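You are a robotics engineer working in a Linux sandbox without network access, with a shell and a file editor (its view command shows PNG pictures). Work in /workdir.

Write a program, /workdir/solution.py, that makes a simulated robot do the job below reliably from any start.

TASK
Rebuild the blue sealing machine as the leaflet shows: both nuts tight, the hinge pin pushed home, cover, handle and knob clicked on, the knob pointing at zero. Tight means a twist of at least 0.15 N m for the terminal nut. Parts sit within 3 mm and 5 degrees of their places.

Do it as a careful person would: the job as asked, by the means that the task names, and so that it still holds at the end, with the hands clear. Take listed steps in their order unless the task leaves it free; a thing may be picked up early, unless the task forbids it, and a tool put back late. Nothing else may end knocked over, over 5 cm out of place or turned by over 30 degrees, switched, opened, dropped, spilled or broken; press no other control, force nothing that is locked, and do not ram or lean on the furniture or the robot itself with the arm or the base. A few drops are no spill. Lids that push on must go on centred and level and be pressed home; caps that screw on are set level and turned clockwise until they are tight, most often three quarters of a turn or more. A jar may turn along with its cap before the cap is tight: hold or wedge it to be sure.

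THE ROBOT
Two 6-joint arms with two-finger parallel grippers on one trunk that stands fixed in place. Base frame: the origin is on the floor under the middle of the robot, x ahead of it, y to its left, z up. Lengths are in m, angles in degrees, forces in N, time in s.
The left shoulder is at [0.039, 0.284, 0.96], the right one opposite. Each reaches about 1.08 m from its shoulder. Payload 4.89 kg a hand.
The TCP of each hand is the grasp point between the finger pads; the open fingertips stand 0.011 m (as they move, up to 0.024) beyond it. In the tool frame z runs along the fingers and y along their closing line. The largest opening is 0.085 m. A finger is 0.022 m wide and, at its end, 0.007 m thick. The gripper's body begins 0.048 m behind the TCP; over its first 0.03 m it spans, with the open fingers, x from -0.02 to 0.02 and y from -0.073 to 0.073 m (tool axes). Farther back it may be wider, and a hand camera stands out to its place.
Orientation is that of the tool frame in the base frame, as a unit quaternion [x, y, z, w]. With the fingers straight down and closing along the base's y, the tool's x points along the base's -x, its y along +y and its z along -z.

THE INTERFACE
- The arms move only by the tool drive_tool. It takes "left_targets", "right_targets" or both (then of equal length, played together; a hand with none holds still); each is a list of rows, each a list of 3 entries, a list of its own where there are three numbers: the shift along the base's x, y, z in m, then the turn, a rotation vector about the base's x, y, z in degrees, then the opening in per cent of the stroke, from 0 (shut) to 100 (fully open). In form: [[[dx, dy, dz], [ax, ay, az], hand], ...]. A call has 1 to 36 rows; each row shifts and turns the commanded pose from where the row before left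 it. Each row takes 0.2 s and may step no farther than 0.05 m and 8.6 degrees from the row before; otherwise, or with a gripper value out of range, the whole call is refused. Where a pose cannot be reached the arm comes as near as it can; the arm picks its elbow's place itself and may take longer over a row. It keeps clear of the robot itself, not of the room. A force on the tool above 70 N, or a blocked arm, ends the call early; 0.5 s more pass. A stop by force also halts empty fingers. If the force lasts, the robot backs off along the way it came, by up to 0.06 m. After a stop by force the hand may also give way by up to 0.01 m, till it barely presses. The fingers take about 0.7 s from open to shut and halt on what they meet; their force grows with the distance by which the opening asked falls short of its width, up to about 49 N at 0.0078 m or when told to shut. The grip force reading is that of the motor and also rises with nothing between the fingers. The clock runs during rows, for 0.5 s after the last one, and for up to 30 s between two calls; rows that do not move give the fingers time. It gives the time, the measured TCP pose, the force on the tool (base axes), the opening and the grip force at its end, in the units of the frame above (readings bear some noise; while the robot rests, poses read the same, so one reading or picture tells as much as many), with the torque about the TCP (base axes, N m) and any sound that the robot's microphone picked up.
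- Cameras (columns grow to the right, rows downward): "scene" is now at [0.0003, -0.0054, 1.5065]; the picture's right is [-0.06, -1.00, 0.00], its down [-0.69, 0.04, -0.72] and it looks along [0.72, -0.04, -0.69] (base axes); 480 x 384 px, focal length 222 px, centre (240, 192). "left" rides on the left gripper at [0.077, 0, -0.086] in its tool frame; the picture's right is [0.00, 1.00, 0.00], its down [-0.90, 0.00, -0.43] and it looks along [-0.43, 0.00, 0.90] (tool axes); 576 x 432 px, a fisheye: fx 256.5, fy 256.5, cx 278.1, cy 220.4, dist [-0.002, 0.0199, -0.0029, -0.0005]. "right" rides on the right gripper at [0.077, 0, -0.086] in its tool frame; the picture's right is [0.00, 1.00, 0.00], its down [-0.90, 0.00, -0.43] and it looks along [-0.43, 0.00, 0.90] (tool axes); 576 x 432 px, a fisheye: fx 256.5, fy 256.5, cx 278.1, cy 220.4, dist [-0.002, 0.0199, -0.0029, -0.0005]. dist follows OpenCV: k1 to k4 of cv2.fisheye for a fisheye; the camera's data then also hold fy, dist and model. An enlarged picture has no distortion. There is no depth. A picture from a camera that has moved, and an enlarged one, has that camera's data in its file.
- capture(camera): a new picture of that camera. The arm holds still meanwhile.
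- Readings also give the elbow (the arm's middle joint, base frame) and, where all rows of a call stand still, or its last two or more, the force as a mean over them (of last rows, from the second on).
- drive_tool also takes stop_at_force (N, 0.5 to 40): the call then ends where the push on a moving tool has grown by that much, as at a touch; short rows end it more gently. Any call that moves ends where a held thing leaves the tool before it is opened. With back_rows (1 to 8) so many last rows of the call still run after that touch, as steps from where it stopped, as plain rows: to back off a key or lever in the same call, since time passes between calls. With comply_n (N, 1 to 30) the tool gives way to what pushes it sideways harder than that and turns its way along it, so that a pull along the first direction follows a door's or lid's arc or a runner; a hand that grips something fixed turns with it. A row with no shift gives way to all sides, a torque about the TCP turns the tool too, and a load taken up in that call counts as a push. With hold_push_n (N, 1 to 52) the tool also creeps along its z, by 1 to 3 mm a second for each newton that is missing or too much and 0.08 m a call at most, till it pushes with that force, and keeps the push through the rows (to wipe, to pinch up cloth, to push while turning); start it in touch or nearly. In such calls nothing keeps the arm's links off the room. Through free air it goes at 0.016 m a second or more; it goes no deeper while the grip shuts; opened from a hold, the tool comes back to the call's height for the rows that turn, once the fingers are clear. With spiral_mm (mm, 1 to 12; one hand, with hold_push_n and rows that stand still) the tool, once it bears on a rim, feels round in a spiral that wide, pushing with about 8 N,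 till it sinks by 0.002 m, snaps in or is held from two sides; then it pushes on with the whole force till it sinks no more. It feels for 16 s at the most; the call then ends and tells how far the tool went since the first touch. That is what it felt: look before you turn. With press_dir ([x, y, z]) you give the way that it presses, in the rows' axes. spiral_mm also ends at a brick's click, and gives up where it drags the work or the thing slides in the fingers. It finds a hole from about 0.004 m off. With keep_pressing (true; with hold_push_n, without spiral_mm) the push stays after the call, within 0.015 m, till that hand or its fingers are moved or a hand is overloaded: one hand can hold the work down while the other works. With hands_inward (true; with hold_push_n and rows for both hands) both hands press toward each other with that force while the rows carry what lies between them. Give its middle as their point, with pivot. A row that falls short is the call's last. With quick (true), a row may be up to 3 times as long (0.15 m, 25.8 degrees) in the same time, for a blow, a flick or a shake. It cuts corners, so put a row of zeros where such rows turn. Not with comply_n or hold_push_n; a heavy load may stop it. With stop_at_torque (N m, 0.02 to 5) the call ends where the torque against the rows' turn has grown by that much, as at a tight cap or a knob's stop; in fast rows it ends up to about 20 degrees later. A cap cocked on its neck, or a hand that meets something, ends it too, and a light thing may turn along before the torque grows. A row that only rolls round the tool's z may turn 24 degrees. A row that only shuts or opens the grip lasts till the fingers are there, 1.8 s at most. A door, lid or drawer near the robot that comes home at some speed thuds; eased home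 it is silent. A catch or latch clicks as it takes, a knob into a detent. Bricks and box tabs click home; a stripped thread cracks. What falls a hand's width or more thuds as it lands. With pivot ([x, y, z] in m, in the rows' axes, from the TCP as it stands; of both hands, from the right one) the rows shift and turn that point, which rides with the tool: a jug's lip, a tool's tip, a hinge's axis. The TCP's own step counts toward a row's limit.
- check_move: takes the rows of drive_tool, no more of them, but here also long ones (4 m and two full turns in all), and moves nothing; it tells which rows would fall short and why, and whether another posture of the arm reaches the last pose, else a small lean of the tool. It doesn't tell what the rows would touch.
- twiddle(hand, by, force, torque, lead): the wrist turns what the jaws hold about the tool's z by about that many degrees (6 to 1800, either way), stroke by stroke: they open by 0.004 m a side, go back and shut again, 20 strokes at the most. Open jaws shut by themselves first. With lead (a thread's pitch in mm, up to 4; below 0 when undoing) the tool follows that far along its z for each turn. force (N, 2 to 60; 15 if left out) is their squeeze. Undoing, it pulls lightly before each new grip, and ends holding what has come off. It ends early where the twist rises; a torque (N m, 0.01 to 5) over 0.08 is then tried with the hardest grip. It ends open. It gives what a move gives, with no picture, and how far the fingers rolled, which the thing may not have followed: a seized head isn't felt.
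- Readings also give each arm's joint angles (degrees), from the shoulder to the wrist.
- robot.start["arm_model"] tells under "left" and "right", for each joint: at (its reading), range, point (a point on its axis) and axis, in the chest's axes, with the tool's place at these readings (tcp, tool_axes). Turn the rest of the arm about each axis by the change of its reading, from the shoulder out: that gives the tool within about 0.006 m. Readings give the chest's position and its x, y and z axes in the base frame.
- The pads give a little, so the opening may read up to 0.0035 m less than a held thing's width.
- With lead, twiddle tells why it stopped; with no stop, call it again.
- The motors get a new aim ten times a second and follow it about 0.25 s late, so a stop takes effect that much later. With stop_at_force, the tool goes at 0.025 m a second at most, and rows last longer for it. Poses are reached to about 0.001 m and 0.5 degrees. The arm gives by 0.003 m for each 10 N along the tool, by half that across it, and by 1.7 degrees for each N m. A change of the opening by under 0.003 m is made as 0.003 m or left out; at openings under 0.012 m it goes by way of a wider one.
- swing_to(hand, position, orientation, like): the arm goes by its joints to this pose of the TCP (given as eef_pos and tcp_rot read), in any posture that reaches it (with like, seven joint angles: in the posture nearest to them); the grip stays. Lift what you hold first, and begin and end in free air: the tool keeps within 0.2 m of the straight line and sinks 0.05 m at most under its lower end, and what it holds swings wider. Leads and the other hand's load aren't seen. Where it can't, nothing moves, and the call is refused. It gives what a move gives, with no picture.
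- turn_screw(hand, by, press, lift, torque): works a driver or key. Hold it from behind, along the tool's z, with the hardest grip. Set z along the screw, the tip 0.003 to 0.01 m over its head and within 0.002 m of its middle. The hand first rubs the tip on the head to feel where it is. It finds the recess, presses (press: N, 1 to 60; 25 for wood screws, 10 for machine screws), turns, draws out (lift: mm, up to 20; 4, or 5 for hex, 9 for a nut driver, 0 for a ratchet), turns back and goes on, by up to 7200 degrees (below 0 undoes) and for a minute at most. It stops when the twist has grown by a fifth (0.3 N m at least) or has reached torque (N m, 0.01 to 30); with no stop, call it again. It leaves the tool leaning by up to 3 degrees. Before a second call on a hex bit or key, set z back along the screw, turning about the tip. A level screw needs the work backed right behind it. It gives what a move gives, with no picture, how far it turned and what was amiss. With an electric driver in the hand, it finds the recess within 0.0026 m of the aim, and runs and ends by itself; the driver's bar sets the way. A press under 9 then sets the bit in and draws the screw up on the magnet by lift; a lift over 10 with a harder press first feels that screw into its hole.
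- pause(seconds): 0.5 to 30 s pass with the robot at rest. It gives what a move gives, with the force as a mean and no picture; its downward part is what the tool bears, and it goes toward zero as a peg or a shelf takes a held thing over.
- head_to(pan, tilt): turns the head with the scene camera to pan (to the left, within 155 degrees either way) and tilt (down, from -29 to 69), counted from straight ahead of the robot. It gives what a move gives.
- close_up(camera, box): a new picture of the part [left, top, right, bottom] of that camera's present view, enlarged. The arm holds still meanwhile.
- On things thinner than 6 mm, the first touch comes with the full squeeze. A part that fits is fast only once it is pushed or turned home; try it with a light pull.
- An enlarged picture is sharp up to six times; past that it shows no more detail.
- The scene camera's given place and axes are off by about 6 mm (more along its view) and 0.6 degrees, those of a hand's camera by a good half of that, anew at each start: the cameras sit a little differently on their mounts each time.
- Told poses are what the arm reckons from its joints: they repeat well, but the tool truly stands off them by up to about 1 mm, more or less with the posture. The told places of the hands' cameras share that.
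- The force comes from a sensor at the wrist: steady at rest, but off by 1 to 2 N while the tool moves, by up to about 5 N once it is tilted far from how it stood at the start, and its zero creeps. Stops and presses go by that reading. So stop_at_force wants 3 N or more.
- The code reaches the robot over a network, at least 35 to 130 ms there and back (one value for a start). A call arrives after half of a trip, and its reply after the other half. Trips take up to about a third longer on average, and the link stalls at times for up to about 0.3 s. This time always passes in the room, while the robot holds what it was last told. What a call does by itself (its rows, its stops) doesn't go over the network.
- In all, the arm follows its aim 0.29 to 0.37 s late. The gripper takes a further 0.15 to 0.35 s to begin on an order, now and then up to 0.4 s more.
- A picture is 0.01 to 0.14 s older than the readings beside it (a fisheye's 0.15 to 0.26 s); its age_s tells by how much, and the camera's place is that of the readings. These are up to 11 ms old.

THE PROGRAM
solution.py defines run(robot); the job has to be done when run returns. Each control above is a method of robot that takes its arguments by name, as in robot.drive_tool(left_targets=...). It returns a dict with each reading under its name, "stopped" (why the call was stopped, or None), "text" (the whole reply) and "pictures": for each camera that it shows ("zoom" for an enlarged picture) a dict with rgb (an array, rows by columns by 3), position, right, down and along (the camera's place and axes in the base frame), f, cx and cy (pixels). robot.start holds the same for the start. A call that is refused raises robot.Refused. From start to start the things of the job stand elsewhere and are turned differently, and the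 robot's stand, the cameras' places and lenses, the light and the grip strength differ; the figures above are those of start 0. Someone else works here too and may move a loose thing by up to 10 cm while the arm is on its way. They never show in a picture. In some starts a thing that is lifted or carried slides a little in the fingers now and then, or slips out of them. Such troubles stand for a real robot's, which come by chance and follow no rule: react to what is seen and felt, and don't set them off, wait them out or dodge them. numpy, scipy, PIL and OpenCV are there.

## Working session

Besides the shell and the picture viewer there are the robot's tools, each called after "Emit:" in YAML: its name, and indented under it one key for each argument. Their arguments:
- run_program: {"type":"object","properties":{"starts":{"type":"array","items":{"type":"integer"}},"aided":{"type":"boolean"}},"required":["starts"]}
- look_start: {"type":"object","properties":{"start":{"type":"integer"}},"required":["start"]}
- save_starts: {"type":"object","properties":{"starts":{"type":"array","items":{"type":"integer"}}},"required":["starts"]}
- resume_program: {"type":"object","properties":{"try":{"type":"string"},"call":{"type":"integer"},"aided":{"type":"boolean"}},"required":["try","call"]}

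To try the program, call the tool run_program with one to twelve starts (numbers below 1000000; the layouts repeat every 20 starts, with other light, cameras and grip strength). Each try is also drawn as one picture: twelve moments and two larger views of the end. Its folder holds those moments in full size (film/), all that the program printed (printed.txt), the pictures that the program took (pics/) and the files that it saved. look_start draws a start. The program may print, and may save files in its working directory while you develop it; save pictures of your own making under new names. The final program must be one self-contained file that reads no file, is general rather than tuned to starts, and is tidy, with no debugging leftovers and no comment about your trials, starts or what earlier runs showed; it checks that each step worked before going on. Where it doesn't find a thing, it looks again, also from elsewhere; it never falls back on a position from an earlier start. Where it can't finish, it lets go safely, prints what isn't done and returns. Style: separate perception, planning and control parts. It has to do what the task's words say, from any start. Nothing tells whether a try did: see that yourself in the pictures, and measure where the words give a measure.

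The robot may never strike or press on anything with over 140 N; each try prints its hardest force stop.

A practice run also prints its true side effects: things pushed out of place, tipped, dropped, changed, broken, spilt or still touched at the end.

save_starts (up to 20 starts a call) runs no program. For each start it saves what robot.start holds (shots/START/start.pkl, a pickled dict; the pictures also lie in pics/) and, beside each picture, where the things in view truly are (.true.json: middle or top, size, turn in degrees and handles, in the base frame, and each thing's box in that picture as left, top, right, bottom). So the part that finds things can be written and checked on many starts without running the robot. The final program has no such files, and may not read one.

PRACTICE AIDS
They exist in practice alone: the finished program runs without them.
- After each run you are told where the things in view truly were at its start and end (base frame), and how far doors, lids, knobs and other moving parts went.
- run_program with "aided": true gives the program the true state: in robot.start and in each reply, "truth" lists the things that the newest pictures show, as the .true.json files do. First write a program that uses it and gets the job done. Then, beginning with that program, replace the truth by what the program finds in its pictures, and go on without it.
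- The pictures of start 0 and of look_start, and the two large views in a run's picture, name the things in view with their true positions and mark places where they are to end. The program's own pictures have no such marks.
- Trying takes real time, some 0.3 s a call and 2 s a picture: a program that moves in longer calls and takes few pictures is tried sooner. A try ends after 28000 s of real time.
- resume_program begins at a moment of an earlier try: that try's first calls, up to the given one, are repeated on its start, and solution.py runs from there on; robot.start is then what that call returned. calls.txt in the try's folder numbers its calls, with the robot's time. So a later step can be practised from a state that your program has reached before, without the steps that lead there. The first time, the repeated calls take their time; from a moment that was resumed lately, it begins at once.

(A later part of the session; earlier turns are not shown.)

Emit:
run_program:
  starts: [20,21,22,23,26,28,31,32,14,18]
  aided: true

```text
start 20: the program ran to its end; ended at 2147 s after 1320 calls; force stops 2, the hardest at 85 N; side effects: bs base on the floor; bs pad on the floor; bs cover on the floor; bs grip on the floor; picture: runs/040_start20/film.png
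truly, at the start (base frame, m): sealing machine body middle [0.792, -0.039, 0.781], turned -85.0 degrees; insulating bar middle [0.679, 0.139, 0.736], turned -93.0 degrees; heating strip middle [0.66, -0.048, 0.748], turned -93.0 degrees; pressing arm middle [0.7, -0.304, 0.751], turned -88.0 degrees; hinge pin middle [0.777, -0.258, 0.755], turned -110.0 degrees; terminal nut middle [0.802, 0.303, 0.736], turned -9.0 degrees; terminal nut middle [0.795, 0.145, 0.736], turned 72.0 degrees; strip cover middle [0.715, 0.279, 0.738], turned -115.0 degrees; arm handle middle [0.886, 0.225, 0.737], turned 77.0 degrees; timer knob middle [0.914, -0.321, 0.738], turned -123.0 degrees; pin rest middle [0.777, -0.259, 0.743], turned -110.0 degrees; strip rest middle [0.66, -0.048, 0.738], turned -93.0 degrees; year block middle [0.735, -0.487, 0.753], turned -89.0 degrees; day block middle [0.79, -0.487, 0.753], turned -89.0 degrees; month block middle [0.736, -0.542, 0.753], turned -89.0 degrees; leaflet middle [0.988, -0.045, 0.863], turned -91.0 degrees
truly, at the end (base frame, m): 
FAILED cover
FAILED pin
FAILED handle

start 21: the program ran to its end; ended at 2695 s after 1432 calls; force stops 0; side effects: none; picture: runs/040_start21/film.png
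truly, at the start (base frame, m): sealing machine body middle [0.793, -0.069, 0.781], turned -94.0 degrees; insulating bar middle [0.614, 0.182, 0.736], turned -96.0 degrees; heating strip middle [0.676, 0.0, 0.748], turned -94.0 degrees; pressing arm middle [0.681, -0.349, 0.751], turned 115.0 degrees; hinge pin middle [0.819, -0.278, 0.755], turned -93.0 degrees; terminal nut middle [0.786, 0.238, 0.736], turned -85.0 degrees; terminal nut middle [0.832, 0.133, 0.736], turned 68.0 degrees; strip cover middle [0.675, 0.167, 0.738], turned -70.0 degrees; arm handle middle [0.983, 0.229, 0.737], turned 174.0 degrees; timer knob middle [0.824, -0.339, 0.738], turned 103.0 degrees; year block middle [0.724, -0.541, 0.753], turned -89.0 degrees; pin rest middle [0.819, -0.278, 0.743], turned -93.0 degrees; day block middle [0.779, -0.54, 0.753], turned -89.0 degrees; month block middle [0.725, -0.596, 0.753], turned -89.0 degrees; strip rest middle [0.676, 0.0, 0.738], turned -94.0 degrees; month block middle [0.78, -0.595, 0.753], turned -89.0 degrees
truly, at the end (base frame, m): sealing machine body middle [0.791, -0.069, 0.781], turned -94.0 degrees; heating strip middle [0.808, -0.044, 0.793], turned -94.0 degrees; pressing arm middle [0.808, -0.07, 0.818], turned -95.0 degrees; hinge pin middle [0.828, -0.216, 0.736], turned -80.0 degrees; terminal nut middle [0.73, 0.222, 0.742], turned -129.0 degrees; terminal nut middle [0.816, 0.039, 0.806], turned 58.0 degrees; strip cover middle [0.809, -0.044, 0.789], turned -94.0 degrees; arm handle middle [0.816, 0.016, 0.84], turned 85.0 degrees; timer knob middle [0.763, -0.037, 0.787], turned -95.0 degrees
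FAILED second nut
FAILED cover
FAILED pin

start 22: the program ran to its end; ended at 2719 s after 1442 calls; force stops 0; side effects: none; picture: runs/040_start22/film.png
truly, at the start (base frame, m): sealing machine body middle [0.795, -0.117, 0.781], turned -91.0 degrees; insulating bar middle [0.655, 0.092, 0.736], turned -116.0 degrees; heating strip middle [0.688, -0.095, 0.748], turned -97.0 degrees; pressing arm middle [0.655, -0.339, 0.751], turned -101.0 degrees; hinge pin middle [0.8, -0.345, 0.755], turned -110.0 degrees; terminal nut middle [0.898, 0.16, 0.736], turned 100.0 degrees; terminal nut middle [0.837, 0.083, 0.736], turned -177.0 degrees; strip cover middle [0.748, 0.147, 0.738], turned 98.0 degrees; arm handle middle [0.969, 0.226, 0.737], turned -146.0 degrees; timer knob middle [0.79, -0.442, 0.738], turned -148.0 degrees; strip rest middle [0.688, -0.095, 0.738], turned -97.0 degrees
truly, at the end (base frame, m): sealing machine body middle [0.796, -0.118, 0.781], turned -89.0 degrees; insulating bar middle [0.664, 0.039, 0.737], turned 27.0 degrees; heating strip middle [0.717, -0.092, 0.732], turned -96.0 degrees; pressing arm middle [0.812, -0.117, 0.816], turned -89.0 degrees; hinge pin middle [0.808, -0.228, 0.822], turned 90.0 degrees; terminal nut middle [0.813, -0.173, 0.806], turned -84.0 degrees; terminal nut middle [0.81, -0.007, 0.806], turned -69.0 degrees; strip cover middle [0.744, 0.04, 0.738], turned -168.0 degrees; arm handle middle [0.811, -0.031, 0.838], turned -89.0 degrees; timer knob middle [0.765, -0.088, 0.787], turned -88.0 degrees
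FAILED bar
FAILED strip
FAILED cover

start 23: the program ran to its end; ended at 3467 s after 1451 calls; force stops 0; side effects: bs strip on the floor; bs nut on the floor; picture: runs/040_start23/film.png
truly, at the start (base frame, m): sealing machine body middle [0.795, -0.077, 0.781], turned -88.0 degrees; insulating bar middle [0.643, 0.21, 0.736], turned -113.0 degrees; heating strip middle [0.673, -0.081, 0.748], turned -101.0 degrees; pressing arm middle [0.689, -0.315, 0.751], turned -90.0 degrees; hinge pin middle [0.786, -0.264, 0.755], turned -78.0 degrees; terminal nut middle [0.79, 0.264, 0.736], turned -177.0 degrees; terminal nut middle [0.657, 0.104, 0.736], turned -166.0 degrees; strip cover middle [0.748, 0.255, 0.738], turned -86.0 degrees; arm handle middle [0.859, 0.258, 0.737], turned -52.0 degrees; timer knob middle [0.795, -0.363, 0.738], turned 150.0 degrees; strip rest middle [0.673, -0.081, 0.738], turned -101.0 degrees; pin rest middle [0.786, -0.265, 0.743], turned -78.0 degrees
truly, at the end (base frame, m): sealing machine body middle [0.8, -0.078, 0.781], turned -86.0 degrees; insulating bar middle [0.724, 0.099, 0.737], turned 61.0 degrees; heating strip middle [0.243, -0.181, 0.002], turned 59.0 degrees; pressing arm middle [0.816, -0.076, 0.816], turned -86.0 degrees; strip cover middle [0.814, -0.05, 0.787], turned 94.0 degrees; arm handle middle [0.81, 0.01, 0.838], turned -85.0 degrees; timer knob middle [0.767, -0.05, 0.787], turned -85.0 degrees
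FAILED bar
FAILED strip
FAILED first nut

start 26: the program ran to its end; ended at 1845 s after 888 calls; force stops 0; side effects: none; picture: runs/040_start26/film.png
truly, at the start (base frame, m): sealing machine body middle [0.675, -0.067, 0.781], turned -44.0 degrees; insulating bar middle [0.337, 0.018, 0.736], turned -42.0 degrees; heating strip middle [0.551, -0.109, 0.748], turned -39.0 degrees; pressing arm middle [0.706, -0.288, 0.751], turned 144.0 degrees; hinge pin middle [0.799, -0.232, 0.755], turned -61.0 degrees; terminal nut middle [0.502, 0.186, 0.736], turned 25.0 degrees; terminal nut middle [0.493, 0.082, 0.736], turned 180.0 degrees; strip cover middle [0.412, 0.044, 0.738], turned -71.0 degrees; arm handle middle [0.56, 0.242, 0.737], turned 90.0 degrees; timer knob middle [0.911, -0.163, 0.738], turned -136.0 degrees; leaflet middle [0.791, 0.097, 0.863], turned -40.0 degrees; strip rest middle [0.551, -0.109, 0.738], turned -39.0 degrees; pin rest middle [0.799, -0.233, 0.743], turned -61.0 degrees
truly, at the end (base frame, m): sealing machine body middle [0.675, -0.067, 0.781], turned -44.0 degrees; insulating bar middle [0.466, 0.124, 0.737], turned -80.0 degrees; heating strip middle [0.667, -0.036, 0.793], turned 136.0 degrees; pressing arm middle [0.677, -0.287, 0.745], turned 114.0 degrees; hinge pin middle [0.799, -0.232, 0.755], turned -61.0 degrees; terminal nut middle [0.726, -0.094, 0.806], turned -24.0 degrees; terminal nut middle [0.607, 0.022, 0.806], turned 1.0 degrees; strip cover middle [0.442, 0.091, 0.738], turned -71.0 degrees; arm handle middle [0.56, 0.242, 0.737], turned 90.0 degrees; timer knob middle [0.497, 0.01, 0.738], turned -142.0 degrees
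FAILED knob
FAILED bar
FAILED cover
FAILED arm

start 28: the program ran to its end; ended at 2471 s after 1107 calls; force stops 0; side effects: none; picture: runs/040_start28/film.png
truly, at the start (base frame, m): sealing machine body middle [0.744, -0.02, 0.781], turned -38.0 degrees; insulating bar middle [0.523, -0.044, 0.736], turned -39.0 degrees; heating strip middle [0.671, -0.121, 0.748], turned -42.0 degrees; pressing arm middle [0.882, -0.275, 0.751], turned -44.0 degrees; hinge pin middle [0.895, -0.169, 0.755], turned -12.0 degrees; terminal nut middle [0.597, 0.164, 0.736], turned -50.0 degrees; terminal nut middle [0.571, 0.073, 0.736], turned -43.0 degrees; strip cover middle [0.53, 0.015, 0.738], turned -48.0 degrees; arm handle middle [0.608, 0.259, 0.737], turned 64.0 degrees; timer knob middle [0.957, -0.244, 0.738], turned -2.0 degrees; strip rest middle [0.671, -0.121, 0.738], turned -42.0 degrees; leaflet middle [0.881, 0.105, 0.863], turned -40.0 degrees
truly, at the end (base frame, m): sealing machine body middle [0.743, -0.02, 0.781], turned -38.0 degrees; insulating bar middle [0.566, -0.093, 0.737], turned 123.0 degrees; heating strip middle [0.732, 0.009, 0.793], turned 142.0 degrees; pressing arm middle [0.883, -0.278, 0.743], turned -43.0 degrees; hinge pin middle [0.898, -0.153, 0.739], turned -7.0 degrees; terminal nut middle [0.666, 0.06, 0.806], turned -146.0 degrees; terminal nut middle [0.797, -0.041, 0.806], turned 83.0 degrees; strip cover middle [0.53, -0.006, 0.744], turned -89.0 degrees; arm handle middle [0.608, 0.259, 0.737], turned 64.0 degrees; timer knob middle [0.7, -0.026, 0.787], turned -37.0 degrees
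FAILED bar
FAILED cover
FAILED arm

start 31: the program ran to its end; ended at 3457 s after 1968 calls; force stops 0; side effects: none; picture: runs/040_start31/film.png
truly, at the start (base frame, m): sealing machine body middle [0.882, -0.09, 0.781], turned -100.0 degrees; insulating bar middle [0.975, 0.245, 0.736], turned -25.0 degrees; heating strip middle [0.751, -0.017, 0.748], turned -86.0 degrees; pressing arm middle [0.724, -0.264, 0.751], turned -76.0 degrees; hinge pin middle [0.864, -0.302, 0.755], turned -116.0 degrees; terminal nut middle [0.879, 0.147, 0.736], turned 63.0 degrees; terminal nut middle [0.834, 0.097, 0.736], turned 86.0 degrees; strip cover middle [0.791, 0.214, 0.738], turned -20.0 degrees; arm handle middle [0.952, 0.131, 0.737], turned -94.0 degrees; timer knob middle [0.796, -0.419, 0.738], turned 174.0 degrees; year block middle [0.778, -0.527, 0.753], turned -94.0 degrees; pin rest middle [0.863, -0.303, 0.743], turned -116.0 degrees; day block middle [0.833, -0.531, 0.753], turned -94.0 degrees; month block middle [0.774, -0.582, 0.753], turned -94.0 degrees; strip rest middle [0.751, -0.017, 0.738], turned -86.0 degrees; type board middle [0.802, -0.584, 0.734], turned -94.0 degrees
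truly, at the end (base frame, m): 
FAILED cover
FAILED pin
FAILED handle

start 32: the program ran to its end; ended at 1927 s after 1030 calls; force stops 0; side effects: none; picture: runs/040_start32/film.png
truly, at the start (base frame, m): sealing machine body middle [0.778, -0.141, 0.781], turned 88.0 degrees; insulating bar middle [0.619, -0.01, 0.736], turned 90.0 degrees; heating strip middle [0.674, -0.083, 0.748], turned -89.0 degrees; pressing arm middle [0.662, -0.351, 0.751], turned -88.0 degrees; hinge pin middle [0.838, -0.353, 0.755], turned -89.0 degrees; terminal nut middle [0.803, 0.066, 0.736], turned -92.0 degrees; terminal nut middle [0.8, 0.14, 0.736], turned 78.0 degrees; strip cover middle [0.701, 0.088, 0.738], turned 167.0 degrees; arm handle middle [0.767, 0.208, 0.737], turned 118.0 degrees; timer knob middle [0.858, -0.415, 0.738], turned 4.0 degrees; strip rest middle [0.674, -0.083, 0.738], turned -89.0 degrees; pin rest middle [0.838, -0.353, 0.743], turned -89.0 degrees
truly, at the end (base frame, m): sealing machine body middle [0.777, -0.14, 0.781], turned 88.0 degrees; insulating bar middle [0.645, -0.011, 0.736], turned 93.0 degrees; pressing arm middle [0.76, -0.141, 0.816], turned 88.0 degrees; strip cover middle [0.671, 0.051, 0.743], turned 149.0 degrees; arm handle middle [0.758, -0.227, 0.839], turned 88.0 degrees; timer knob middle [0.807, -0.171, 0.787], turned 89.0 degrees
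FAILED bar
FAILED cover

start 14: the program ran to its end; ended at 2147 s after 1353 calls; force stops 0; side effects: none; picture: runs/040_start14/film.png
truly, at the start (base frame, m): sealing machine body middle [0.676, -0.016, 0.781], turned -39.0 degrees; insulating bar middle [0.406, -0.048, 0.736], turned -34.0 degrees; heating strip middle [0.514, -0.041, 0.748], turned -23.0 degrees; pressing arm middle [0.734, -0.239, 0.751], turned -65.0 degrees; hinge pin middle [0.813, -0.135, 0.755], turned -40.0 degrees; terminal nut middle [0.442, 0.181, 0.736], turned 2.0 degrees; terminal nut middle [0.567, 0.205, 0.736], turned -140.0 degrees; strip cover middle [0.347, 0.067, 0.738], turned -105.0 degrees; arm handle middle [0.528, 0.26, 0.737], turned 99.0 degrees; timer knob middle [0.877, -0.322, 0.738], turned 126.0 degrees; strip rest middle [0.514, -0.041, 0.738], turned -23.0 degrees; leaflet middle [0.812, 0.106, 0.863], turned -38.0 degrees; pin rest middle [0.814, -0.135, 0.743], turned -40.0 degrees
truly, at the end (base frame, m): sealing machine body middle [0.675, -0.017, 0.781], turned -39.0 degrees; insulating bar middle [0.516, 0.089, 0.737], turned 89.0 degrees; heating strip middle [0.663, 0.013, 0.793], turned -39.0 degrees; pressing arm middle [0.68, -0.264, 0.743], turned -98.0 degrees; hinge pin middle [0.813, -0.135, 0.755], turned -40.0 degrees; terminal nut middle [0.729, -0.039, 0.806], turned -119.0 degrees; terminal nut middle [0.678, 0.078, 0.739], turned -102.0 degrees; strip cover middle [0.664, 0.013, 0.789], turned 141.0 degrees; arm handle middle [0.528, 0.26, 0.737], turned 99.0 degrees; timer knob middle [0.632, -0.022, 0.787], turned -38.0 degrees
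FAILED bar
FAILED cover
FAILED arm

start 18: the program ran to its end; ended at 2753 s after 1171 calls; force stops 0; side effects: bs strip on the floor; picture: runs/040_start18/film.png
truly, at the start (base frame, m): sealing machine body middle [0.785, -0.031, 0.781], turned -84.0 degrees; insulating bar middle [0.616, 0.261, 0.736], turned -90.0 degrees; heating strip middle [0.643, 0.021, 0.748], turned -97.0 degrees; pressing arm middle [0.67, -0.223, 0.751], turned -78.0 degrees; hinge pin middle [0.778, -0.244, 0.755], turned -62.0 degrees; terminal nut middle [0.761, 0.283, 0.736], turned -7.0 degrees; terminal nut middle [0.768, 0.172, 0.736], turned 79.0 degrees; strip cover middle [0.685, 0.193, 0.738], turned -86.0 degrees; arm handle middle [0.834, 0.28, 0.737], turned -157.0 degrees; timer knob middle [0.778, -0.321, 0.738], turned -50.0 degrees; year block middle [0.739, -0.467, 0.753], turned -87.0 degrees; pin rest middle [0.778, -0.244, 0.743], turned -62.0 degrees; day block middle [0.794, -0.465, 0.753], turned -87.0 degrees; month block middle [0.741, -0.522, 0.753], turned -87.0 degrees; strip rest middle [0.643, 0.021, 0.738], turned -97.0 degrees; month block middle [0.796, -0.52, 0.753], turned -87.0 degrees
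truly, at the end (base frame, m): sealing machine body middle [0.786, -0.032, 0.781], turned -83.0 degrees; insulating bar middle [0.728, 0.127, 0.737], turned -172.0 degrees; heating strip middle [0.474, -0.116, 0.002], turned 25.0 degrees; pressing arm middle [0.802, -0.029, 0.816], turned -83.0 degrees; hinge pin middle [0.809, -0.14, 0.822], turned 96.0 degrees; terminal nut middle [0.797, 0.123, 0.741], turned -16.0 degrees; strip cover middle [0.799, -0.003, 0.787], turned -83.0 degrees; arm handle middle [0.792, 0.057, 0.838], turned 97.0 degrees; timer knob middle [0.752, -0.005, 0.787], turned -83.0 degrees
FAILED bar
FAILED strip
FAILED first nut
```

```bash
cd /workdir; for p in bar cover; do echo == $p; ./sm '040_*' $p 700; done
```

```text
== bar
14: plan shut [118 dropped] T(48,5,7 t90) X(49,6 u-0.0 s1.62) stage shut X(47,5 u-0.0 s1.60) T(47,6,7 t90) stage shut X(52,9 u-0.1 s1.95) T(52,9,7 t90) stage shut X(47,6 u-0.0 s1.59) T(47,5,7 t90) stage shut X(47,6 u-0.0 s1.62) T(46,6,7 t90) stage shut X(47,5 u0.0 s1.61) stage shut X(51,9 u0.1 s1.94) T(51,9,7 t90) stage shut X(47,5 u0.0 s1.55) stage shut [379 the bar could not be fitted] FAILED
18: plan T(63,21,6 t0) plan shut [133 dropped] T(73,13,7 t90) X(73,13 u0.0 s1.64) [146 no hand can take it where] X(73,12 u-0.0 s1.58) [156 no hand can take it where] X(73,13 u0.0 s1.61) [165 no hand can take it where] X(73,13 u0.0 s1.62) [174 no hand can take it where] X(73,12 u-0.0 s1.62) [183 no hand can take it where] X(73,12 u-0.0 s1.64) [192 no hand can take it where] X(73,13 u0.0 s1.60) [201 no hand can take it where] X(73,12 u-0.0 s1.58) [210 no hand can take it where] [210 the bar could not be fitted] FAILED
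20: plan shut [123 dropped] T(73,14,6 t0) X(72,14 u1.0 s1.73) plan shut T(80,-1,55 t0)
21: plan shut [149 dropped] T(76,2,55 t0) X(76,3 u1.0 s1.76) plan shut T(81,-4,55 t0)
22: plan shut [199 dropped] T(72,7,18 t90) X(72,7 u1.0 s1.63) plan shut [235 it lies on another face than] T(72,7,19 t75) stage shut X(66,4 u0.0 s1.63) T(66,4,7 t90) stage shut X(66,4 u1.0 s1.68) T(66,5,7 t90) plan shut [361 it does not sit in its] T(81,-9,56 t90) plan shut [374 it lies on another face than] T(81,-9,57 t95) stage shut X(66,4 u1.0 s1.69) plan shut [433 it is not made out between] T(81,-10,68 t80) plan shut [648 it does not go in] T(81,-10,69 t90) [656 the bar could not be fitted] FAILED
23: plan shut [178 dropped] T(73,20,7 t90) X(72,20 u0.2 s1.82) stage [194 the fingers did not get hold] X(74,19 u0.1 s1.65) T(74,19,7 t90) stage [208 the fingers did not get hold] X(74,19 u0.1 s1.73) stage [225 the fingers did not get hold] T(75,19,7 t90) X(76,19 u-0.1 s1.71) stage [244 the fingers did not get hold] T(76,19,7 t90) X(76,19 u0.2 s1.96) T(77,19,7 t90) stage shut stage shut X(73,10 u0.1 s1.81) T(72,10,7 t90) stage shut X(72,10 u-0.1 s1.82) stage shut [365 the bar could not be fitted] FAILED
26: plan shut [265 dropped] T(36,5,7 t90) X(36,5 u-0.0 s1.52) stage shut X(46,12 u0.2 s1.97) T(46,12,7 t90) stage [306 the fingers met something on the] X(46,12 u0.2 s1.91) stage [322 the fingers met something on the] X(47,12 u-0.2 s1.90) stage [337 the fingers met something on the] X(46,12 u0.2 s1.97) stage [351 the fingers met something on the] X(47,12 u-0.2 s1.97) stage [366 the fingers met something on the] X(46,12 u0.1 s1.96) stage [382 the fingers met something on the] X(47,12 u-0.2 s1.96) stage [397 the fingers met something on the] [399 the bar could not be fitted] FAILED
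28: plan T(58,-12,6 t0) plan shut [121 dropped] T(63,-4,7 t90) X(64,-4 u-0.1 s1.36) stage shut X(57,-9 u-0.0 s1.70) T(57,-9,7 t90) stage shut X(57,-9 u-0.0 s1.78) stage shut X(57,-9 u-0.0 s1.75) T(56,-9,7 t90) stage shut X(43,-1 u0.1 s1.29) stage [315 the fingers did not get hold] X(58,-9 u-0.0 s1.74) stage shut X(56,-10 u0.0 s1.68) stage shut X(56,-10 u0.0 s1.73) stage shut [434 the bar could not be fitted] FAILED
31: stage shut [142 dropped] T(96,26,7 t90) X(96,26 u0.3 s1.84) stage shut X(77,12 u0.2 s1.88) T(78,12,7 t90) stage shut X(78,12 u0.0 s1.94) stage shut X(77,12 u1.0 s1.89) T(78,12,9 t144) plan shut [438 it does not go in] T(90,-7,68 t180) plan shut T(90,-7,56 t179)
32: plan shut [104 the right arm was stopped (stopped] T(65,-1,6 t0) X(64,-1 u0.1 s1.71) stage [120 the fingers did not get hold] X(65,-1 u-0.1 s1.78) stage [135 the fingers did not get hold] X(65,-1 u-0.1 s1.74) stage [152 the fingers did not get hold] X(64,-1 u0.1 s1.73) stage [169 the fingers did not get hold] X(65,-1 u-0.1 s1.76) stage [184 the fingers did not get hold] X(65,-1 u-0.1 s1.77) stage [199 the fingers did not get hold] X(65,-1 u-0.1 s1.76) stage [214 the fingers did not get hold] X(64,-1 u0.1 s1.71) stage [231 the fingers did not get hold] [233 the bar could not be fitted] FAILED
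== cover
14: plan shut [737 dropped] T(37,10,8 t0) X(37,10 u1.0 s1.87) plan shut [760 the right arm was stopped (stopped] T(40,13,8 t0) X(40,13 u1.0 s1.81) plan shut [868 it does not click] T(66,1,59 t0) [918 it does not click] [968 it does not click] [1018 it does not click] [1068 it does not click] [1117 it does not click] [1166 it does not click] [1168 the cover could not be fitted] FAILED
18: plan shut [772 dropped] T(77,20,8 t180) X(77,20 u-1.0 s1.79) stage shut stage shut plan shut T(80,-0,57 t0)
20: plan shut [466 dropped] T(75,27,8 t0) X(75,27 u1.0 s1.82) plan shut [576 it does not click] T(80,-1,59 t0) [629 it does not click] [680 it does not click] [732 it does not click] T(81,-1,59 t0) [784 it does not click] [835 it does not click] [887 it does not click] [939 it does not click] [941 the cover could not be fitted] FAILED
21: plan [546 the fingers met something on the] T(67,17,8 t0) plan [563 the fingers met something on the] plan [580 the fingers met something on the] plan [597 the fingers met something on the] plan shut [620 dropped] T(71,17,8 t0) X(71,17 u1.0 s1.91) plan shut [728 it does not click] T(81,-4,59 t0) [779 it does not click] [829 it does not click] [880 it does not click] [882 the cover could not be fitted] FAILED
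22: plan shut [1006 dropped] T(79,-5,60 t176) X(78,-5 u-1.0 s1.60) stage shut stage [1044 the fingers did not get hold] T(74,4,8 t180) X(74,4 u-1.0 s1.69) [1055 no hand can take it where] X(74,4 u-1.0 s1.70) [1064 no hand can take it where] X(74,4 u-1.0 s1.69) [1073 no hand can take it where] X(74,4 u-1.0 s1.71) [1083 no hand can take it where] X(74,4 u-1.0 s1.73) [1092 no hand can take it where] X(74,4 u-1.0 s1.69) [1101 no hand can take it where] [1101 the cover could not be fitted] FAILED
23: plan T(80,26,8 t0) plan shut [1114 dropped] T(78,25,8 t0) X(78,25 u1.0 s1.86) plan shut T(81,-5,57 t0)
26: plan T(44,9,8 t0) plan [662 the fingers met something on the] plan [678 the fingers met something on the] plan [694 the fingers met something on the] plan [710 the fingers met something on the] plan [726 the fingers met something on the] plan [742 the fingers met something on the] plan [758 the fingers met something on the] plan [774 the fingers met something on the] plan [790 the fingers met something on the] [792 the cover could not be fitted] FAILED
28: plan shut [770 dropped] T(53,2,8 t0) X(57,5 u-1.0 s1.65) stage shut stage shut plan [828 the fingers did not get hold] T(53,-0,14 t34) X(53,-0 u1.0 s1.70) T(53,-0,14 t35) plan [851 the fingers did not get hold] T(53,-1,14 t35) X(53,-0 u1.0 s1.78) plan X(53,-0 u1.0 s1.76) plan X(53,-0 u1.0 s1.59) plan X(53,-0 u1.0 s1.69) plan [926 the fingers did not get hold] X(53,-0 u1.0 s1.76) plan [947 the fingers met something on the] X(53,-0 u1.0 s1.73) plan [970 the fingers did not get hold] T(53,-1,14 t34) X(53,-0 u1.0 s1.78) plan X(53,-1 u1.0 s1.67) plan [1010 the fingers did not get hold] T(53,-1,14 t32) [1012 the cover could not be fitted] FAILED
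31: plan shut [841 dropped] T(81,21,8 t0) X(81,21 u1.0 s1.83) stage shut plan shut [973 it does not click] T(90,-7,59 t0) [1026 it does not click] [1079 it does not click] [1133 it does not click] [1186 it does not click] [1238 it does not click] [1290 it does not click] [1292 the cover could not be fitted] FAILED
32: plan shut [492 dropped] T(70,9,8 t0) X(67,2 u0.0 s1.84) stage shut X(68,6 u-0.0 s1.86) stage shut X(68,6 u-0.0 s1.87) stage shut X(68,6 u-0.0 s1.89) stage shut X(68,6 u-0.0 s1.87) stage shut X(68,6 u-0.0 s1.88) stage shut X(68,6 u-0.0 s1.88) stage shut X(68,6 u-0.0 s1.87) stage shut [759 the cover could not be fitted] FAILED
```

```bash
cd /workdir && ./sm '040_start20' arm 1500;  ./sm '040_start20' pin 1500; grep -n '!' runs/040_start20/log.txt | cut -c1-200 | tail -20
```

```text
20: plan shut [957 dropped] T(71,-31,21 t0) T(89,22,7 t0) X(71,-31 u1.0 s1.82) plan shut T(81,-4,88 t0)
20: plan shut [1024 dropped] T(75,-24,20 t29) T(78,-26,13 t0) x x X(75,-24 u1.0 s1.53) plan shut [1131 the machine is not made out] T(77,-15,93 t16) [1133 the right arm was stopped (stopped] T(66,13,103 t46) x x x x [1212 it is nowhere in sight] T(64,30,92 t46) FAILED
52:  98  171    ! drive_tool stopped: None heard: snap
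626:1070 1691    ! drive_tool stopped: stopped in row 1 (right hand): the force on the tool changed by as much as was asked; the commanded pose now lies on the row's line, as far along as the tool got
677:1133 1757    ! drive_tool stopped: stopped in row 1 (right hand): the force on the tool passed its limit at 77 N (the readings are from after the stop); the commanded pose is now the measured one 
682:1164 1803    ! drive_tool stopped: None heard: thud, thud, thud, thud
683:1165 1804    ! pause stopped: None heard: thud
720:1249 1974    ! drive_tool stopped: stopped in row 4 (left hand): the force on the tool passed its limit at 85 N (the readings are from after the stop); the commanded pose is now the measured one h
725:1254 1984    ! drive_tool stopped: None heard: thud, thud, thud, thud
```

```bash
cd /workdir && cat src/g_plan.py
```

```text
# ======================================================================
# Planning: what the arms reach, how a part is held, and the ways between
# ======================================================================

PARKED = {"left": shift(0.34, 0.38, 1.10) @ FINGERS_DOWN, "right": shift(0.34, -0.38, 1.10) @ FINGERS_DOWN}
LEANS = (0, -10, 10, -20, 20, -30, 30, -40, 40)
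SPARE_GAP = 16 * MM
LIFT = 40 * MM
HOVER = 10 * MM
NARROWEST_RELEASE = 21 * MM
WIDEST_GRIP = 70 * MM
TALLEST_STAND = 118 * MM
TOPPLING_GAP = 6 * MM
NOTHING = np.inf, None

# Ever bolder ways to get at a part: the share of the usual clearance, the hand's tilts, and the fingers' spare gap.
BOLDNESS = ((1.0, (0,), SPARE_GAP), (0.7, (0, -7, 7), SPARE_GAP), (0.25, (0, -7, 7, -13, 13), SPARE_GAP),
            (-0.5, (0, -7, 7), SPARE_GAP / 2))


def other(hand):
    return HANDS[1 - HANDS.index(hand)]


def rolled(tool):
    """Whether one finger lies under the other, so that the hand has to draw back before it rises."""
    return abs(tool[2, 1]) > 0.4


class Kinematics:
    """Closed-form postures of one arm, with the elbow up and the wrist as at the start."""

    def __init__(self, start, hand):
        model = start["arm_model"][hand]
        points, axes = np.array(model["point"]) + start["chest position"], np.array(model["axis"])
        to_tcp = np.array(model["tcp"]) + start["chest position"] - points[5]
        self.base, self.side = points[0], -axes[0][2]
        self.upper, self.fore = (np.linalg.norm(np.cross(points[b] - points[a], axes[1])) for a, b in ((1, 3), (3, 4)))
        self.offset = (points[5] - self.base) @ axes[1]
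        self.neck, self.hand = abs(to_tcp @ axes[5]), abs(to_tcp @ axes[6])
        self.limits = np.delete(np.array(model["range"]), 2, axis=0)

    def solve(self, tools):
        """The joint angles for tool poses (nan beyond reach), and points along the wrist and the forearm."""
        along = tools[:, :3, 2]
        wrist = tools[:, :3, 3] - self.hand * along - self.base
        radius = np.maximum(np.hypot(wrist[:, 0], wrist[:, 1]), 0.2)
        pan = np.arctan2(wrist[:, 1], wrist[:, 0]) - np.arcsin(self.offset / radius)
        ahead = np.c_[np.cos(pan), np.sin(pan), 0 * pan]
        across = np.cross(Z, ahead)
        neck = unit(np.cross(along, across))
        end = wrist - self.neck * neck
        out, up = (end * ahead).sum(1), end[:, 2]
        cosine = (out ** 2 + up ** 2 - self.upper ** 2 - self.fore ** 2) / (2 * self.upper * self.fore)
        elbow = np.arccos(np.where(np.abs(cosine) < 1, cosine, np.nan))
        lift = np.arctan2(out, up) - np.arctan2(self.fore * np.sin(elbow), self.upper + self.fore * cosine)
        pitch = lift + elbow + np.pi / 2 - np.arctan2((neck * ahead).sum(1), neck[:, 2])
        swing = np.arccos(-self.side * (along * across).sum(1))
        roll = self.side * np.arctan2(-(tools[:, :3, 1] * neck).sum(1), -(tools[:, :3, 0] * neck).sum(1))
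        middle = self.upper * (np.sin(lift)[:, None] * ahead + np.cos(lift)[:, None] * Z)
        bend = end - self.offset * across
        links = np.stack([wrist, end, bend, 0.75 * bend + 0.25 * middle, (bend + middle) / 2], 1) + self.base
        return np.degrees(np.c_[-self.side * pan, lift, elbow, pitch, swing, roll]), np.nan_to_num(links)

    def strain(self, angles):
        """How poor postures are: stretched or near a joint's end. It is infinite for those not to be taken."""
        room = np.minimum(angles - self.limits[:, 0], self.limits[:, 1] - angles).min(1)
        elbow = angles[:, 2]
        cost = (np.maximum(50 - elbow, 0) / 16) ** 2 + (np.maximum(25 - room, 0) / 15) ** 2
        return np.where((room > 5) & (elbow > 15) & (elbow < 150) & (np.abs(angles[:, 4] - 90) < 62), cost, np.inf)


def clearance(centres, radii, solids):
    """For each set of spheres, the least gap to the solids, counted up to 5 cm."""
    gaps = np.full(centres.shape[:2], 0.05)
    for solid in solids:
        near = np.linalg.norm(centres - solid.at[:3, 3], axis=-1) < np.linalg.norm(solid.half) + radii + 0.05
        if near.any():
            gaps[near] = np.minimum(gaps[near], solid.distance(centres[near]) - np.broadcast_to(radii, near.shape)[near])
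    return gaps.min(1)


def spheres_at(tools, spheres):
    return spheres[:, :3] @ tools[:, :3, :3].transpose(0, 2, 1) + tools[:, None, :3, 3]


def frame_points(solids):
    """Spheres of no size along the edges of the box round the solids."""
    corners = corners_of(solids)
    low, high = corners.min(0), corners.max(0)
    points = grid(*(np.linspace(a, b, int((b - a) / (15 * MM)) + 2) for a, b in zip(low, high)))
    return np.c_[points, np.zeros(len(points))]


@dataclass
class Hold:
    """A hand on a part, with poses in the part's frame.

    anchor stands upright between the pads. tool is the tool's pose once the part lies against
    both pads, and pick its pose while they close, which may be tilted to gain reach.
    """
    hand: str
    width: float
    anchor: np.ndarray
    tool: np.ndarray
    pick: np.ndarray
    cost: float
    spare: float = SPARE_GAP

    @staticmethod
    def fingers(width, lean):
        """The tool's pose over an anchor, which lies between the middles of the pads' round corners."""
        return FINGERS_DOWN @ turn(Y, lean) @ shift(z=5.3 * MM - fingertip(width))

    @classmethod
    def of(cls, hand, grip, yaw, place, lean, tilt, spare):
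        dip = np.abs(np.sin(np.radians((lean, tilt)))) * (5.7, grip.width / 2 + 10)
        anchor, fingers = spot(*place, grip.floor + 5.3 + dip.sum()) @ turn(Z, yaw), cls.fingers(grip.width * MM, lean)
        cost = grip.cost + (lean / 20) ** 2 + abs(tilt) / 3 + np.linalg.norm(np.subtract(place, grip.spots[0])) / 30
        return cls(hand, grip.width * MM, anchor, anchor @ fingers, anchor @ turn(X, tilt) @ fingers, cost, spare)

    @classmethod
    def across(cls, part, up, ahead, lean, changes, spare, shallow=False):
        """The holds on a fallen part from the side that is up, leaning toward the side ahead, give or take the changes.

        The fingertips stay clear of the ground with either side up. A shallow hold takes only the part's upper edge.
        """
        corners, across, holds = corners_of(part.handhold or part.solids), np.cross(up, ahead), []
        height, length, width = np.abs([up, ahead, across]) @ np.ptp(corners, axis=0)
        rise = 0.1 * height + 5.3 * MM if shallow else max(11.7 * MM - height / 2, 0)
        middle = corners.mean(0) + rise * up + max(11.7 * MM - length / 2, 0) * ahead
        for hand, side, change in itertools.product(HANDS, SIDES, changes if np.abs(across) @ part.extent < WIDEST_GRIP else ()):
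            anchor = pose(middle, np.c_[side * ahead, side * across, up])
            tool = anchor @ cls.fingers(width, side * lean + change)
            holds.append(cls(hand, width, anchor, tool, tool, 0.0, spare))
        return holds

    def turned(self, yaw):
        by = turn(Z, yaw)
        return replace(self, anchor=by @ self.anchor, tool=by @ self.tool, pick=by @ self.pick)

    @property
    def open_gap(self):
        return min(self.width + self.spare, FULL_GAP)

    @property
    def release_gap(self):
        return float(np.clip(self.width + SPARE_GAP / 2, NARROWEST_RELEASE, FULL_GAP))


@dataclass
class Transfer:
    """A part taken with a hold, and brought to a stage or, with none, to its seat.

    It counts as turned by first where it lies, and by alike where it is left. For a part that lies
    flat, the fingertips have to feel for the ground.
    """
    hold: Hold
    first: np.ndarray
    alike: np.ndarray
    stage: np.ndarray = None
    flat: bool = False


class Planner:
    """Chooses holds and ways that the arms can take without meeting anything."""

    def __init__(self, start, world):
        self.world = world
        self.arms = {hand: Kinematics(start, hand) for hand in HANDS}

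    def surroundings(self, hand):
        """The solids that no task brings the hand near to."""
        idle = box((-120, 120), (-120, 120), (-330, 20), "black").placed(PARKED[other(hand)])
        return [idle] + ([] if self.world.leaflet is None else placed(LEAFLET + WALL, self.world.leaflet))

    def costs(self, hand, tools, gap, but=None, care=1.0, picking=False):
        """How poor each tool pose is; infinite where it is beyond reach or the hand would meet something."""
        world, arm = self.world, self.arms[hand]
        angles, links = arm.solve(tools)
        costs = arm.strain(angles)
        good = np.flatnonzero(np.isfinite(costs))
        spheres = hand_spheres(gap)
        centres, radii, afar = spheres_at(tools[good], spheres), spheres[:, 3], self.surroundings(hand)
        room = np.min([clearance(centres, radii, world.lying(but)) / (4 * MM), clearance(centres, radii, afar) / (12 * MM),
                       clearance(links[good], 0.06, afar) / (20 * MM)], axis=0)
        free = ((room > care) & (clearance(centres, radii, world.machine(but)) > 0)
                & ((centres[..., 2] - radii).min(1) > world.table) & (links[good, :, 2].min(1) > world.table + 0.075))
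        if picking:
            room = np.minimum(room, clearance(centres + 4 * MM * Z, radii, world.machine(but)) / (4 * MM))
        costs[good] = np.where(free, costs[good] + 5 * np.maximum(1 - room, 0) + self.risk(centres, radii), np.inf)
        return costs

    def landings(self, part, hold, poses, care=1.0):
        """How poor it is to come down with a hold on a part, for each of its poses."""
        tools = np.reshape(poses, (-1, 4, 4)) @ hold.tool
        stations = [moved(tools, rise * Z) for rise in (0, LIFT / 2, LIFT)]
        stations += [tools @ shift(z=-LIFT)] if rolled(tools[0]) else []
        return hold.cost + np.max([self.costs(hold.hand, at, hold.open_gap, part.name, care, True) for at in stations], axis=0)

    def risk(self, centres, radii):
        """The cost of coming near things that are not modelled: clutter, and whatever stands in line with the leaflet."""
        face = self.world.leaflet @ LEAFLET[0].at
        behind = np.maximum(((centres - face[:3, 3]) @ face[:3, 1] + radii).max(1), 0)
        low = centres[..., 2] - radii < self.world.table + 55 * MM
        near = np.zeros(low.shape, bool)
        if len(self.world.clutter):
            near[low] = cKDTree(self.world.clutter[:, :2]).query(centres[low][:, :2])[0] < (low * radii)[low] + 6 * MM
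        return behind / (60 * MM) + 2.0 * near.any(1)

    @staticmethod
    def holds(grips, hand, tilts=(0,), spare=SPARE_GAP):
        return [Hold.of(hand, grip, yaw, place, lean, tilt, spare) for grip in grips for yaw in grip.yaws
                for place in grip.spots for lean in LEANS if abs(lean) <= grip.lean for tilt in tilts]

    def rate(self, part, holds, stations, care, picking=False):
        """For each hold of one hand: its least cost for the part to pass these poses, and the turn that gives it."""
        costs = np.zeros((len(holds), len(part.alike)))
        for width in {hold.width for hold in holds}:
            rows = [row for row, hold in enumerate(holds) if hold.width == width]
            tools = np.array([alike @ (holds[row].pick if picking else holds[row].tool)
                              for row in rows for alike in part.alike])
            worst = np.zeros(len(tools))
            for at, spare in stations:
                live = np.isfinite(worst)
                gap = min(width + spare, FULL_GAP)
                here = self.costs(holds[0].hand, at @ tools[live], gap, part.name, care, picking)
                worst[live] = np.maximum(worst[live], here)
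            costs[rows] = worst.reshape(len(rows), -1)
        costs += [0 if alike[2, 2] > 0.999 else 0.05 * apart(pose(), alike)[1] for alike in part.alike]
        return costs.min(1), costs.argmin(1)

    def on_table(self, part, holds, at, care, picking=True):
        stations = [(moved(at, rise * Z), holds[0].spare) for rise in (0, LIFT / 2, LIFT)]
        return self.rate(part, holds, stations, care, picking)

    def at_seat(self, part, holds, care):
        stations = [(self.poised(part, 0), SPARE_GAP / 2), (moved(self.world.seat(part), LIFT * Z), SPARE_GAP)]
        stations += [(self.poised(part, back), 0) for back in (part.depth * MM / 2, part.depth * MM + HOVER)]
        return self.rate(part, holds, stations, care)

    def way(self, part):
        return self.world.seat(part)[:3, :3] @ part.way

    def poised(self, part, back):
        """The part's pose on its way in, so far before the way's end."""
        return moved(self.world.seat(part) @ part.poise, -back * self.way(part))

    def transfer(self, part, shunned=()):
        """The best next move for a loose part, or None. Holds like the shunned ones are put last."""
        def stigma(hold):
            return 3 * sum(hold.hand == bad.hand and np.allclose(hold.anchor, bad.anchor) for bad in shunned)

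        source = self.world.loose[part.name]
        source = moved(source, max(self.world.table - corners_of(placed(part.solids, source))[:, 2].min(), 0) * Z)
        for boldness in BOLDNESS:
            for options in [self.rightings] if part.wrongness(source) else [self.fittings, self.returns]:
                cost, plan = min(options(part, source, stigma, *boldness), key=lambda option: option[0], default=NOTHING)
                if np.isfinite(cost):
                    return plan
        return None

    def fittings(self, part, source, stigma, care, tilts, spare):
        """Moves of an upright part to its seat or, if those are poor, to a stage; each with its cost."""
        options, ratings = [], {}
        for hand in HANDS:
            holds = self.holds(part.grips, hand, tilts, spare)
            own = np.array([hold.cost + stigma(hold) for hold in holds])
            (taking, first), (fitting, last) = self.on_table(part, holds, source, care), self.at_seat(part, holds, care)
            ratings[hand] = holds, own + taking, first, own + fitting
            best = np.argmin(own + taking + fitting)
            options.append(((own + taking + fitting)[best], Transfer(holds[best], part.alike[first[best]], part.alike[last[best]])))
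        in_reach = any(np.isfinite(rating[1]).any() for rating in ratings.values())
        if in_reach and min(cost for cost, _ in options) > (99 if part.rest else 9):
            options += self.stagings(part, ratings, care)
        return options

    def stagings(self, part, ratings, care):
        """Moves of a part to stages, each with the cost of both legs."""
        for stage in self.stages(part, UPRIGHT, part.period(UPRIGHT)):
            there = {hand: self.on_table(part, ratings[hand][0], stage, care, picking=False) for hand in HANDS}
            onward = min((there[hand][0] + ratings[hand][3]).min() for hand in HANDS)
            for hand, (holds, taking, first, _) in ratings.items():
                best = np.argmin(taking + there[hand][0])
                plan = Transfer(holds[best], part.alike[first[best]], part.alike[there[hand][1][best]], stage)
                yield 4 + taking[best] + there[hand][0][best] + onward, plan

    @staticmethod
    def turnings(part, before, spare):
        """Yield the attitudes nearer to upright that one grip can give a fallen part, each with its holds.

        It gets a quarter turn between the fingers, or is rolled so far that it topples.
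        """
        up = before[2, :3]
        for after in (UPRIGHT, *ON_END):
            if part.wrongness(after) == part.wrongness(before) - 1 and part.extent @ np.abs(after[2, :3]) < TALLEST_STAND:
                yield after, Hold.across(part, up, after[2, :3], 45, (0, 7, 15), spare)
        if abs(up[1]) > 0.5:
            yield part.toppling(before), Hold.across(part, up, X, 0, (0,), spare, shallow=True)

    def rightings(self, part, source, stigma, care, _, spare):
        """Moves that bring a fallen part nearer to upright or, failing that, to where that can be done; with their costs."""
        before = part.attitude(source)
        turns = np.array([turn(Z, yaw) for yaw in ALL_ROUND] if part.period(before) == 1 else ONE_WAY)
        moves = list(self.turnings(part, before, spare))
        if all(np.isinf(self.landings(part, hold, source @ turns, care)).all() for _, holds in moves for hold in holds):
            moves = [(before, [hold for ahead in (X, Y, Z) if abs(ahead @ before[2, :3]) < 0.5
                               for hold in Hold.across(part, before[2, :3], ahead, 0, (0, -20, 20), spare)])]
        for after, holds in moves:
            stages = self.stages(part, after)
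            onward = stages and self.prospects(part, after, stages)
            for hold in holds if stages else ():
                taking, leaving = self.landings(part, hold, source @ turns, care), self.landings(part, hold, stages) + onward
                yield (stigma(hold) + taking.min() + leaving.min(),
                       Transfer(hold, turns[taking.argmin()], pose(), stages[leaving.argmin()]))

    def prospects(self, part, attitude, stages):
        """How poor the next turning of a part is from each stage. The second best hold counts, to leave a choice."""
        if not part.wrongness(attitude):
            return 0.0
        costs = [self.landings(part, hold, stages, 2.0)
                 for _, holds in self.turnings(part, attitude, SPARE_GAP) for hold in holds]
        return 8 * part.wrongness(attitude) + (np.sort(costs, axis=0)[1] if costs else np.inf)

    def returns(self, part, source, stigma, care, _, spare):
        """Moves of the fallen strip back to its rest, each with its cost."""
        if part.solids is STRIP and part.name in self.world.rests:
            stage = self.world.rests[part.name] @ spot(0, 0, part.raised)
            for hold in (hold for hand in HANDS for hold in self.holds([BY_A_LUG], hand, spare=spare)):
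                taking, *leaving = self.landings(part, hold, [source] + [stage @ alike for alike in part.alike], care)
                yield stigma(hold) + taking + min(leaving), Transfer(hold, pose(), part.alike[np.argmin(leaving)], stage, True)

    def stages(self, part, attitude, period=360):
        """Poses in which a part can be left on the table in an attitude, or just over it if it is to topple."""
        rise = 0 if attitude is part.attitude(attitude) else TOPPLING_GAP
        poses = np.array([pose(place + rise * Z) @ turn(Z, yaw) @ part.lie(attitude)
                          for place in self.free_places(part, 12 if rise else 4) for yaw in range(0, period, 30)])
        return list(poses[clearance(spheres_at(poses, frame_points(part.solids)), 0.0, self.others(part)) > 15 * MM])

    def others(self, part):
        return self.world.standing() + self.world.lying(but=part.name)

    def free_places(self, part, count):
        """Bare places that are on the table for certain, as they lie between things that were found on it."""
        world = self.world
        points = cells_round(world.body[:3, 3], 0.45, 15 * MM).reshape(-1, 3)
        points = points[[world.inland(point) > 0 for point in points]]
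        room = clearance(points[:, None] + 8 * MM * Z, 0.0, self.others(part))
        if len(world.clutter):
            room = np.minimum(room, cKDTree(world.clutter[:, :2]).query(points[:, :2])[0])
        stretch = np.max([np.linalg.norm(points - arm.base, axis=1) for arm in self.arms.values()], axis=0)
        places = []
        for point in points[np.argsort(stretch - 8 * room)]:
            if len(places) < count and all(np.linalg.norm(point - place) > 50 * MM for place in places):
                places.append(point)
        return places

    def stroke(self, part):
        """The hold for turning a round part on its seat, and the widest clockwise turn that it can make; or None."""
        seat, step, options = self.world.seat(part), ALL_ROUND[1], []
        for hold in (hold for hand in HANDS for hold in self.holds([replace(part.grips[0], yaws=(0,))], hand)):
            tools = np.array([seat @ turn(Z, -yaw) @ hold.tool for yaw in ALL_ROUND])
            costs = np.maximum(self.costs(hold.hand, tools, hold.release_gap, part.name),
                               self.costs(hold.hand, moved(tools, LIFT * Z), hold.open_gap, part.name))
            rolls = self.arms[hold.hand].solve(tools)[0][:, 5]
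            for first, count in itertools.product(range(len(tools)), range(3, 9)):
                run = (first + np.arange(count + 1)) % len(tools)
                if np.abs(np.diff(rolls[run])).max() < 90:
                    options.append((hold.cost + costs[run].max() + 16 / count, first, count, hold))
        cost, first, count, hold = min(options, key=lambda option: option[0], default=(np.inf, 0, 0, None))
        return (hold.turned(-first * step), count * step) if cost < np.inf else None

    def hold_on_seat(self, part, grips):
        """The best hold of given kinds on a part that is in the machine, or None."""
        options = [(self.landings(part, hold, self.world.seat(part))[0], hold)
                   for hand in HANDS for hold in self.holds(grips, hand)]
        return min([NOTHING] + options, key=lambda option: option[0])[1]

    def overlook(self, point, heights, asides=(0,)):
        """A hand, or None, and the poses side by side from which its camera looks down on a point."""
        choices = grid(heights, range(0, 360, 30), (0, -15, 15, 30))
        tools = np.array([pose(point + height * Z) @ turn(Z, yaw) @ FINGERS_DOWN @ turn(Y, lean) @ shift(x=-0.05)
                          for height, yaw, lean in choices])
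        costs = np.max([[self.costs(hand, tools @ shift(y=aside), FULL_GAP, care=2.0) for hand in HANDS]
                        for aside in asides], axis=0) + (choices[:, 2] / 20) ** 2
        hand, best = np.unravel_index(costs.argmin(), costs.shape)
        return (HANDS[hand], *(tools[best] @ shift(y=aside) for aside in asides)) if costs.min() < np.inf else (None,)

    def raised(self, hand, at, height):
        """A pose lifted to a height, and drawn toward the shoulder as far as the arm needs."""
        arm, top = self.arms[hand], moved(at, max(height - at[2, 3], 0) * Z)
        tools = np.array([moved(top, back * unit((arm.base - at[:3, 3]) * (X + Y))) for back in np.arange(0, 0.12, 0.01)])
        return tools[np.argmax(arm.solve(tools)[0][:, 2] > 14)]

    def lift_off(self, hand, start, gap, load, but):
        """Poses that take a load off the table, slanting away from the table's edges as far as there is room."""
        world, arm = self.world, self.arms[hand]
        back = world.leaflet[:3, 1]
        inward = back * np.clip((world.body - start)[:3, 3] @ back / 3, -LIFT, LIFT)
        spheres = np.concatenate([hand_spheres(gap), frame_points(load)])
        solids = self.surroundings(hand) + world.machine(but) + world.lying(but)
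        for share in () if but in world.rests else (1, 0.7, 0.4):
            tools = np.array([moved(start, rise * LIFT * Z + share * drift * inward)
                              for rise, drift in ((0, 0), (0.25, 0), (0.5, 0.5), (0.75, 0.8), (1, 1))])
            gaps = clearance(spheres_at(tools, spheres), spheres[:, 3], solids)
            if gaps[2:].min() > 8 * MM and np.isfinite(arm.strain(arm.solve(tools)[0])).all():
                return list(tools[1:])
        return straight(start, self.raised(hand, start, start[2, 3] + LIFT))

    def route(self, hand, start, goal, gap, load=(), but=None):
        """Poses from start to goal: up, across and down again, as low as there is room. load is what the tool holds."""
        world, arm, bare = self.world, self.arms[hand], hand_spheres(gap)
        spheres = np.concatenate([bare] + ([frame_points(load)] if load else []))
        solids = self.surroundings(hand) + ([] if world.body is None else world.machine(but) + world.lying(but))
        floor = 0.0 if world.body is None else world.table
        for margin, height, inward, extra in itertools.product(
                (15 * MM, 5 * MM), np.arange(0.05, 0.4, 0.025), (0, 0.1, 0.2), (0, -360, 360)):
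            first, last = (self.raised(hand, at, floor + height) for at in (start, goal))
            across = swung(first, last, inward, extra)
            if across is None:
                continue
            tools = np.array([start] + straight(start, first) + across + straight(last, goal))
            angles, links = arm.solve(tools)
            room = np.minimum(angles - arm.limits[:, 0], arm.limits[:, 1] - angles)[1:]
            if not (room.min() > 1 and angles[1:, 2].min() > 6 and np.abs(np.diff(angles[1:], axis=0)).max() < 40):
                continue
            centres = spheres_at(np.array([first] + across), spheres)
            if (min(clearance(centres, spheres[:, 3], solids).min(), clearance(links, 0.06, solids).min()) < margin
                    or (centres[..., 2] - spheres[:, 3]).min() < floor + 2 * margin):
                continue
            gaps = clearance(spheres_at(tools, bare), bare[:, 3], solids)
            if gaps.min() > min(gaps[0], gaps[-1], 5 * MM) - MM:
                return straight(start, first, 30 * MM) + [first] + across[2::3] + [last] + straight(last, goal, 30 * MM)
        return None


def straight(start, goal, stride=12 * MM):
    """The poses along a straight move, without its start."""
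    distance, angle = apart(start, goal)
    count = int(max(distance / stride, angle / 8)) + 1
    return [between(start, goal, (k + 1) / count) for k in range(count)]


def swung(start, goal, inward, extra):
    """Fine poses from start to goal, bowed toward the robot by inward, with extra degrees of turn; None if too long."""
    tilts, yaws = [], []
    for at in (start, goal):
        axis = np.cross(-Z, at[:3, 2])
        tilts.append(unit(axis) * np.arctan2(np.linalg.norm(axis), -at[2, 2]))
        yaws.append(heading(nudge(np.r_[0, 0, 0, -tilts[-1]]) @ at @ FINGERS_DOWN))
    spin, line = wrap(yaws[1] - yaws[0]) + extra, goal[:3, 3] - start[:3, 3]
    if abs(spin) > 360:
        return None
    bow = -inward * unit((start[:3, 3] + line / 2) * (X + Y))
    turning = abs(spin) + np.degrees(np.linalg.norm(tilts[1] - tilts[0]))
    count = 3 * (int(max((np.linalg.norm(line) + 4 * inward) / (40 * MM), turning / 8)) + 1)
    return [nudge(np.r_[start[:3, 3] + share * line + 4 * share * (1 - share) * bow, tilts[0] + share * (tilts[1] - tilts[0])])
            @ turn(Z, yaws[0] + share * spin) @ FINGERS_DOWN for share in np.arange(1, count + 1) / count]
```

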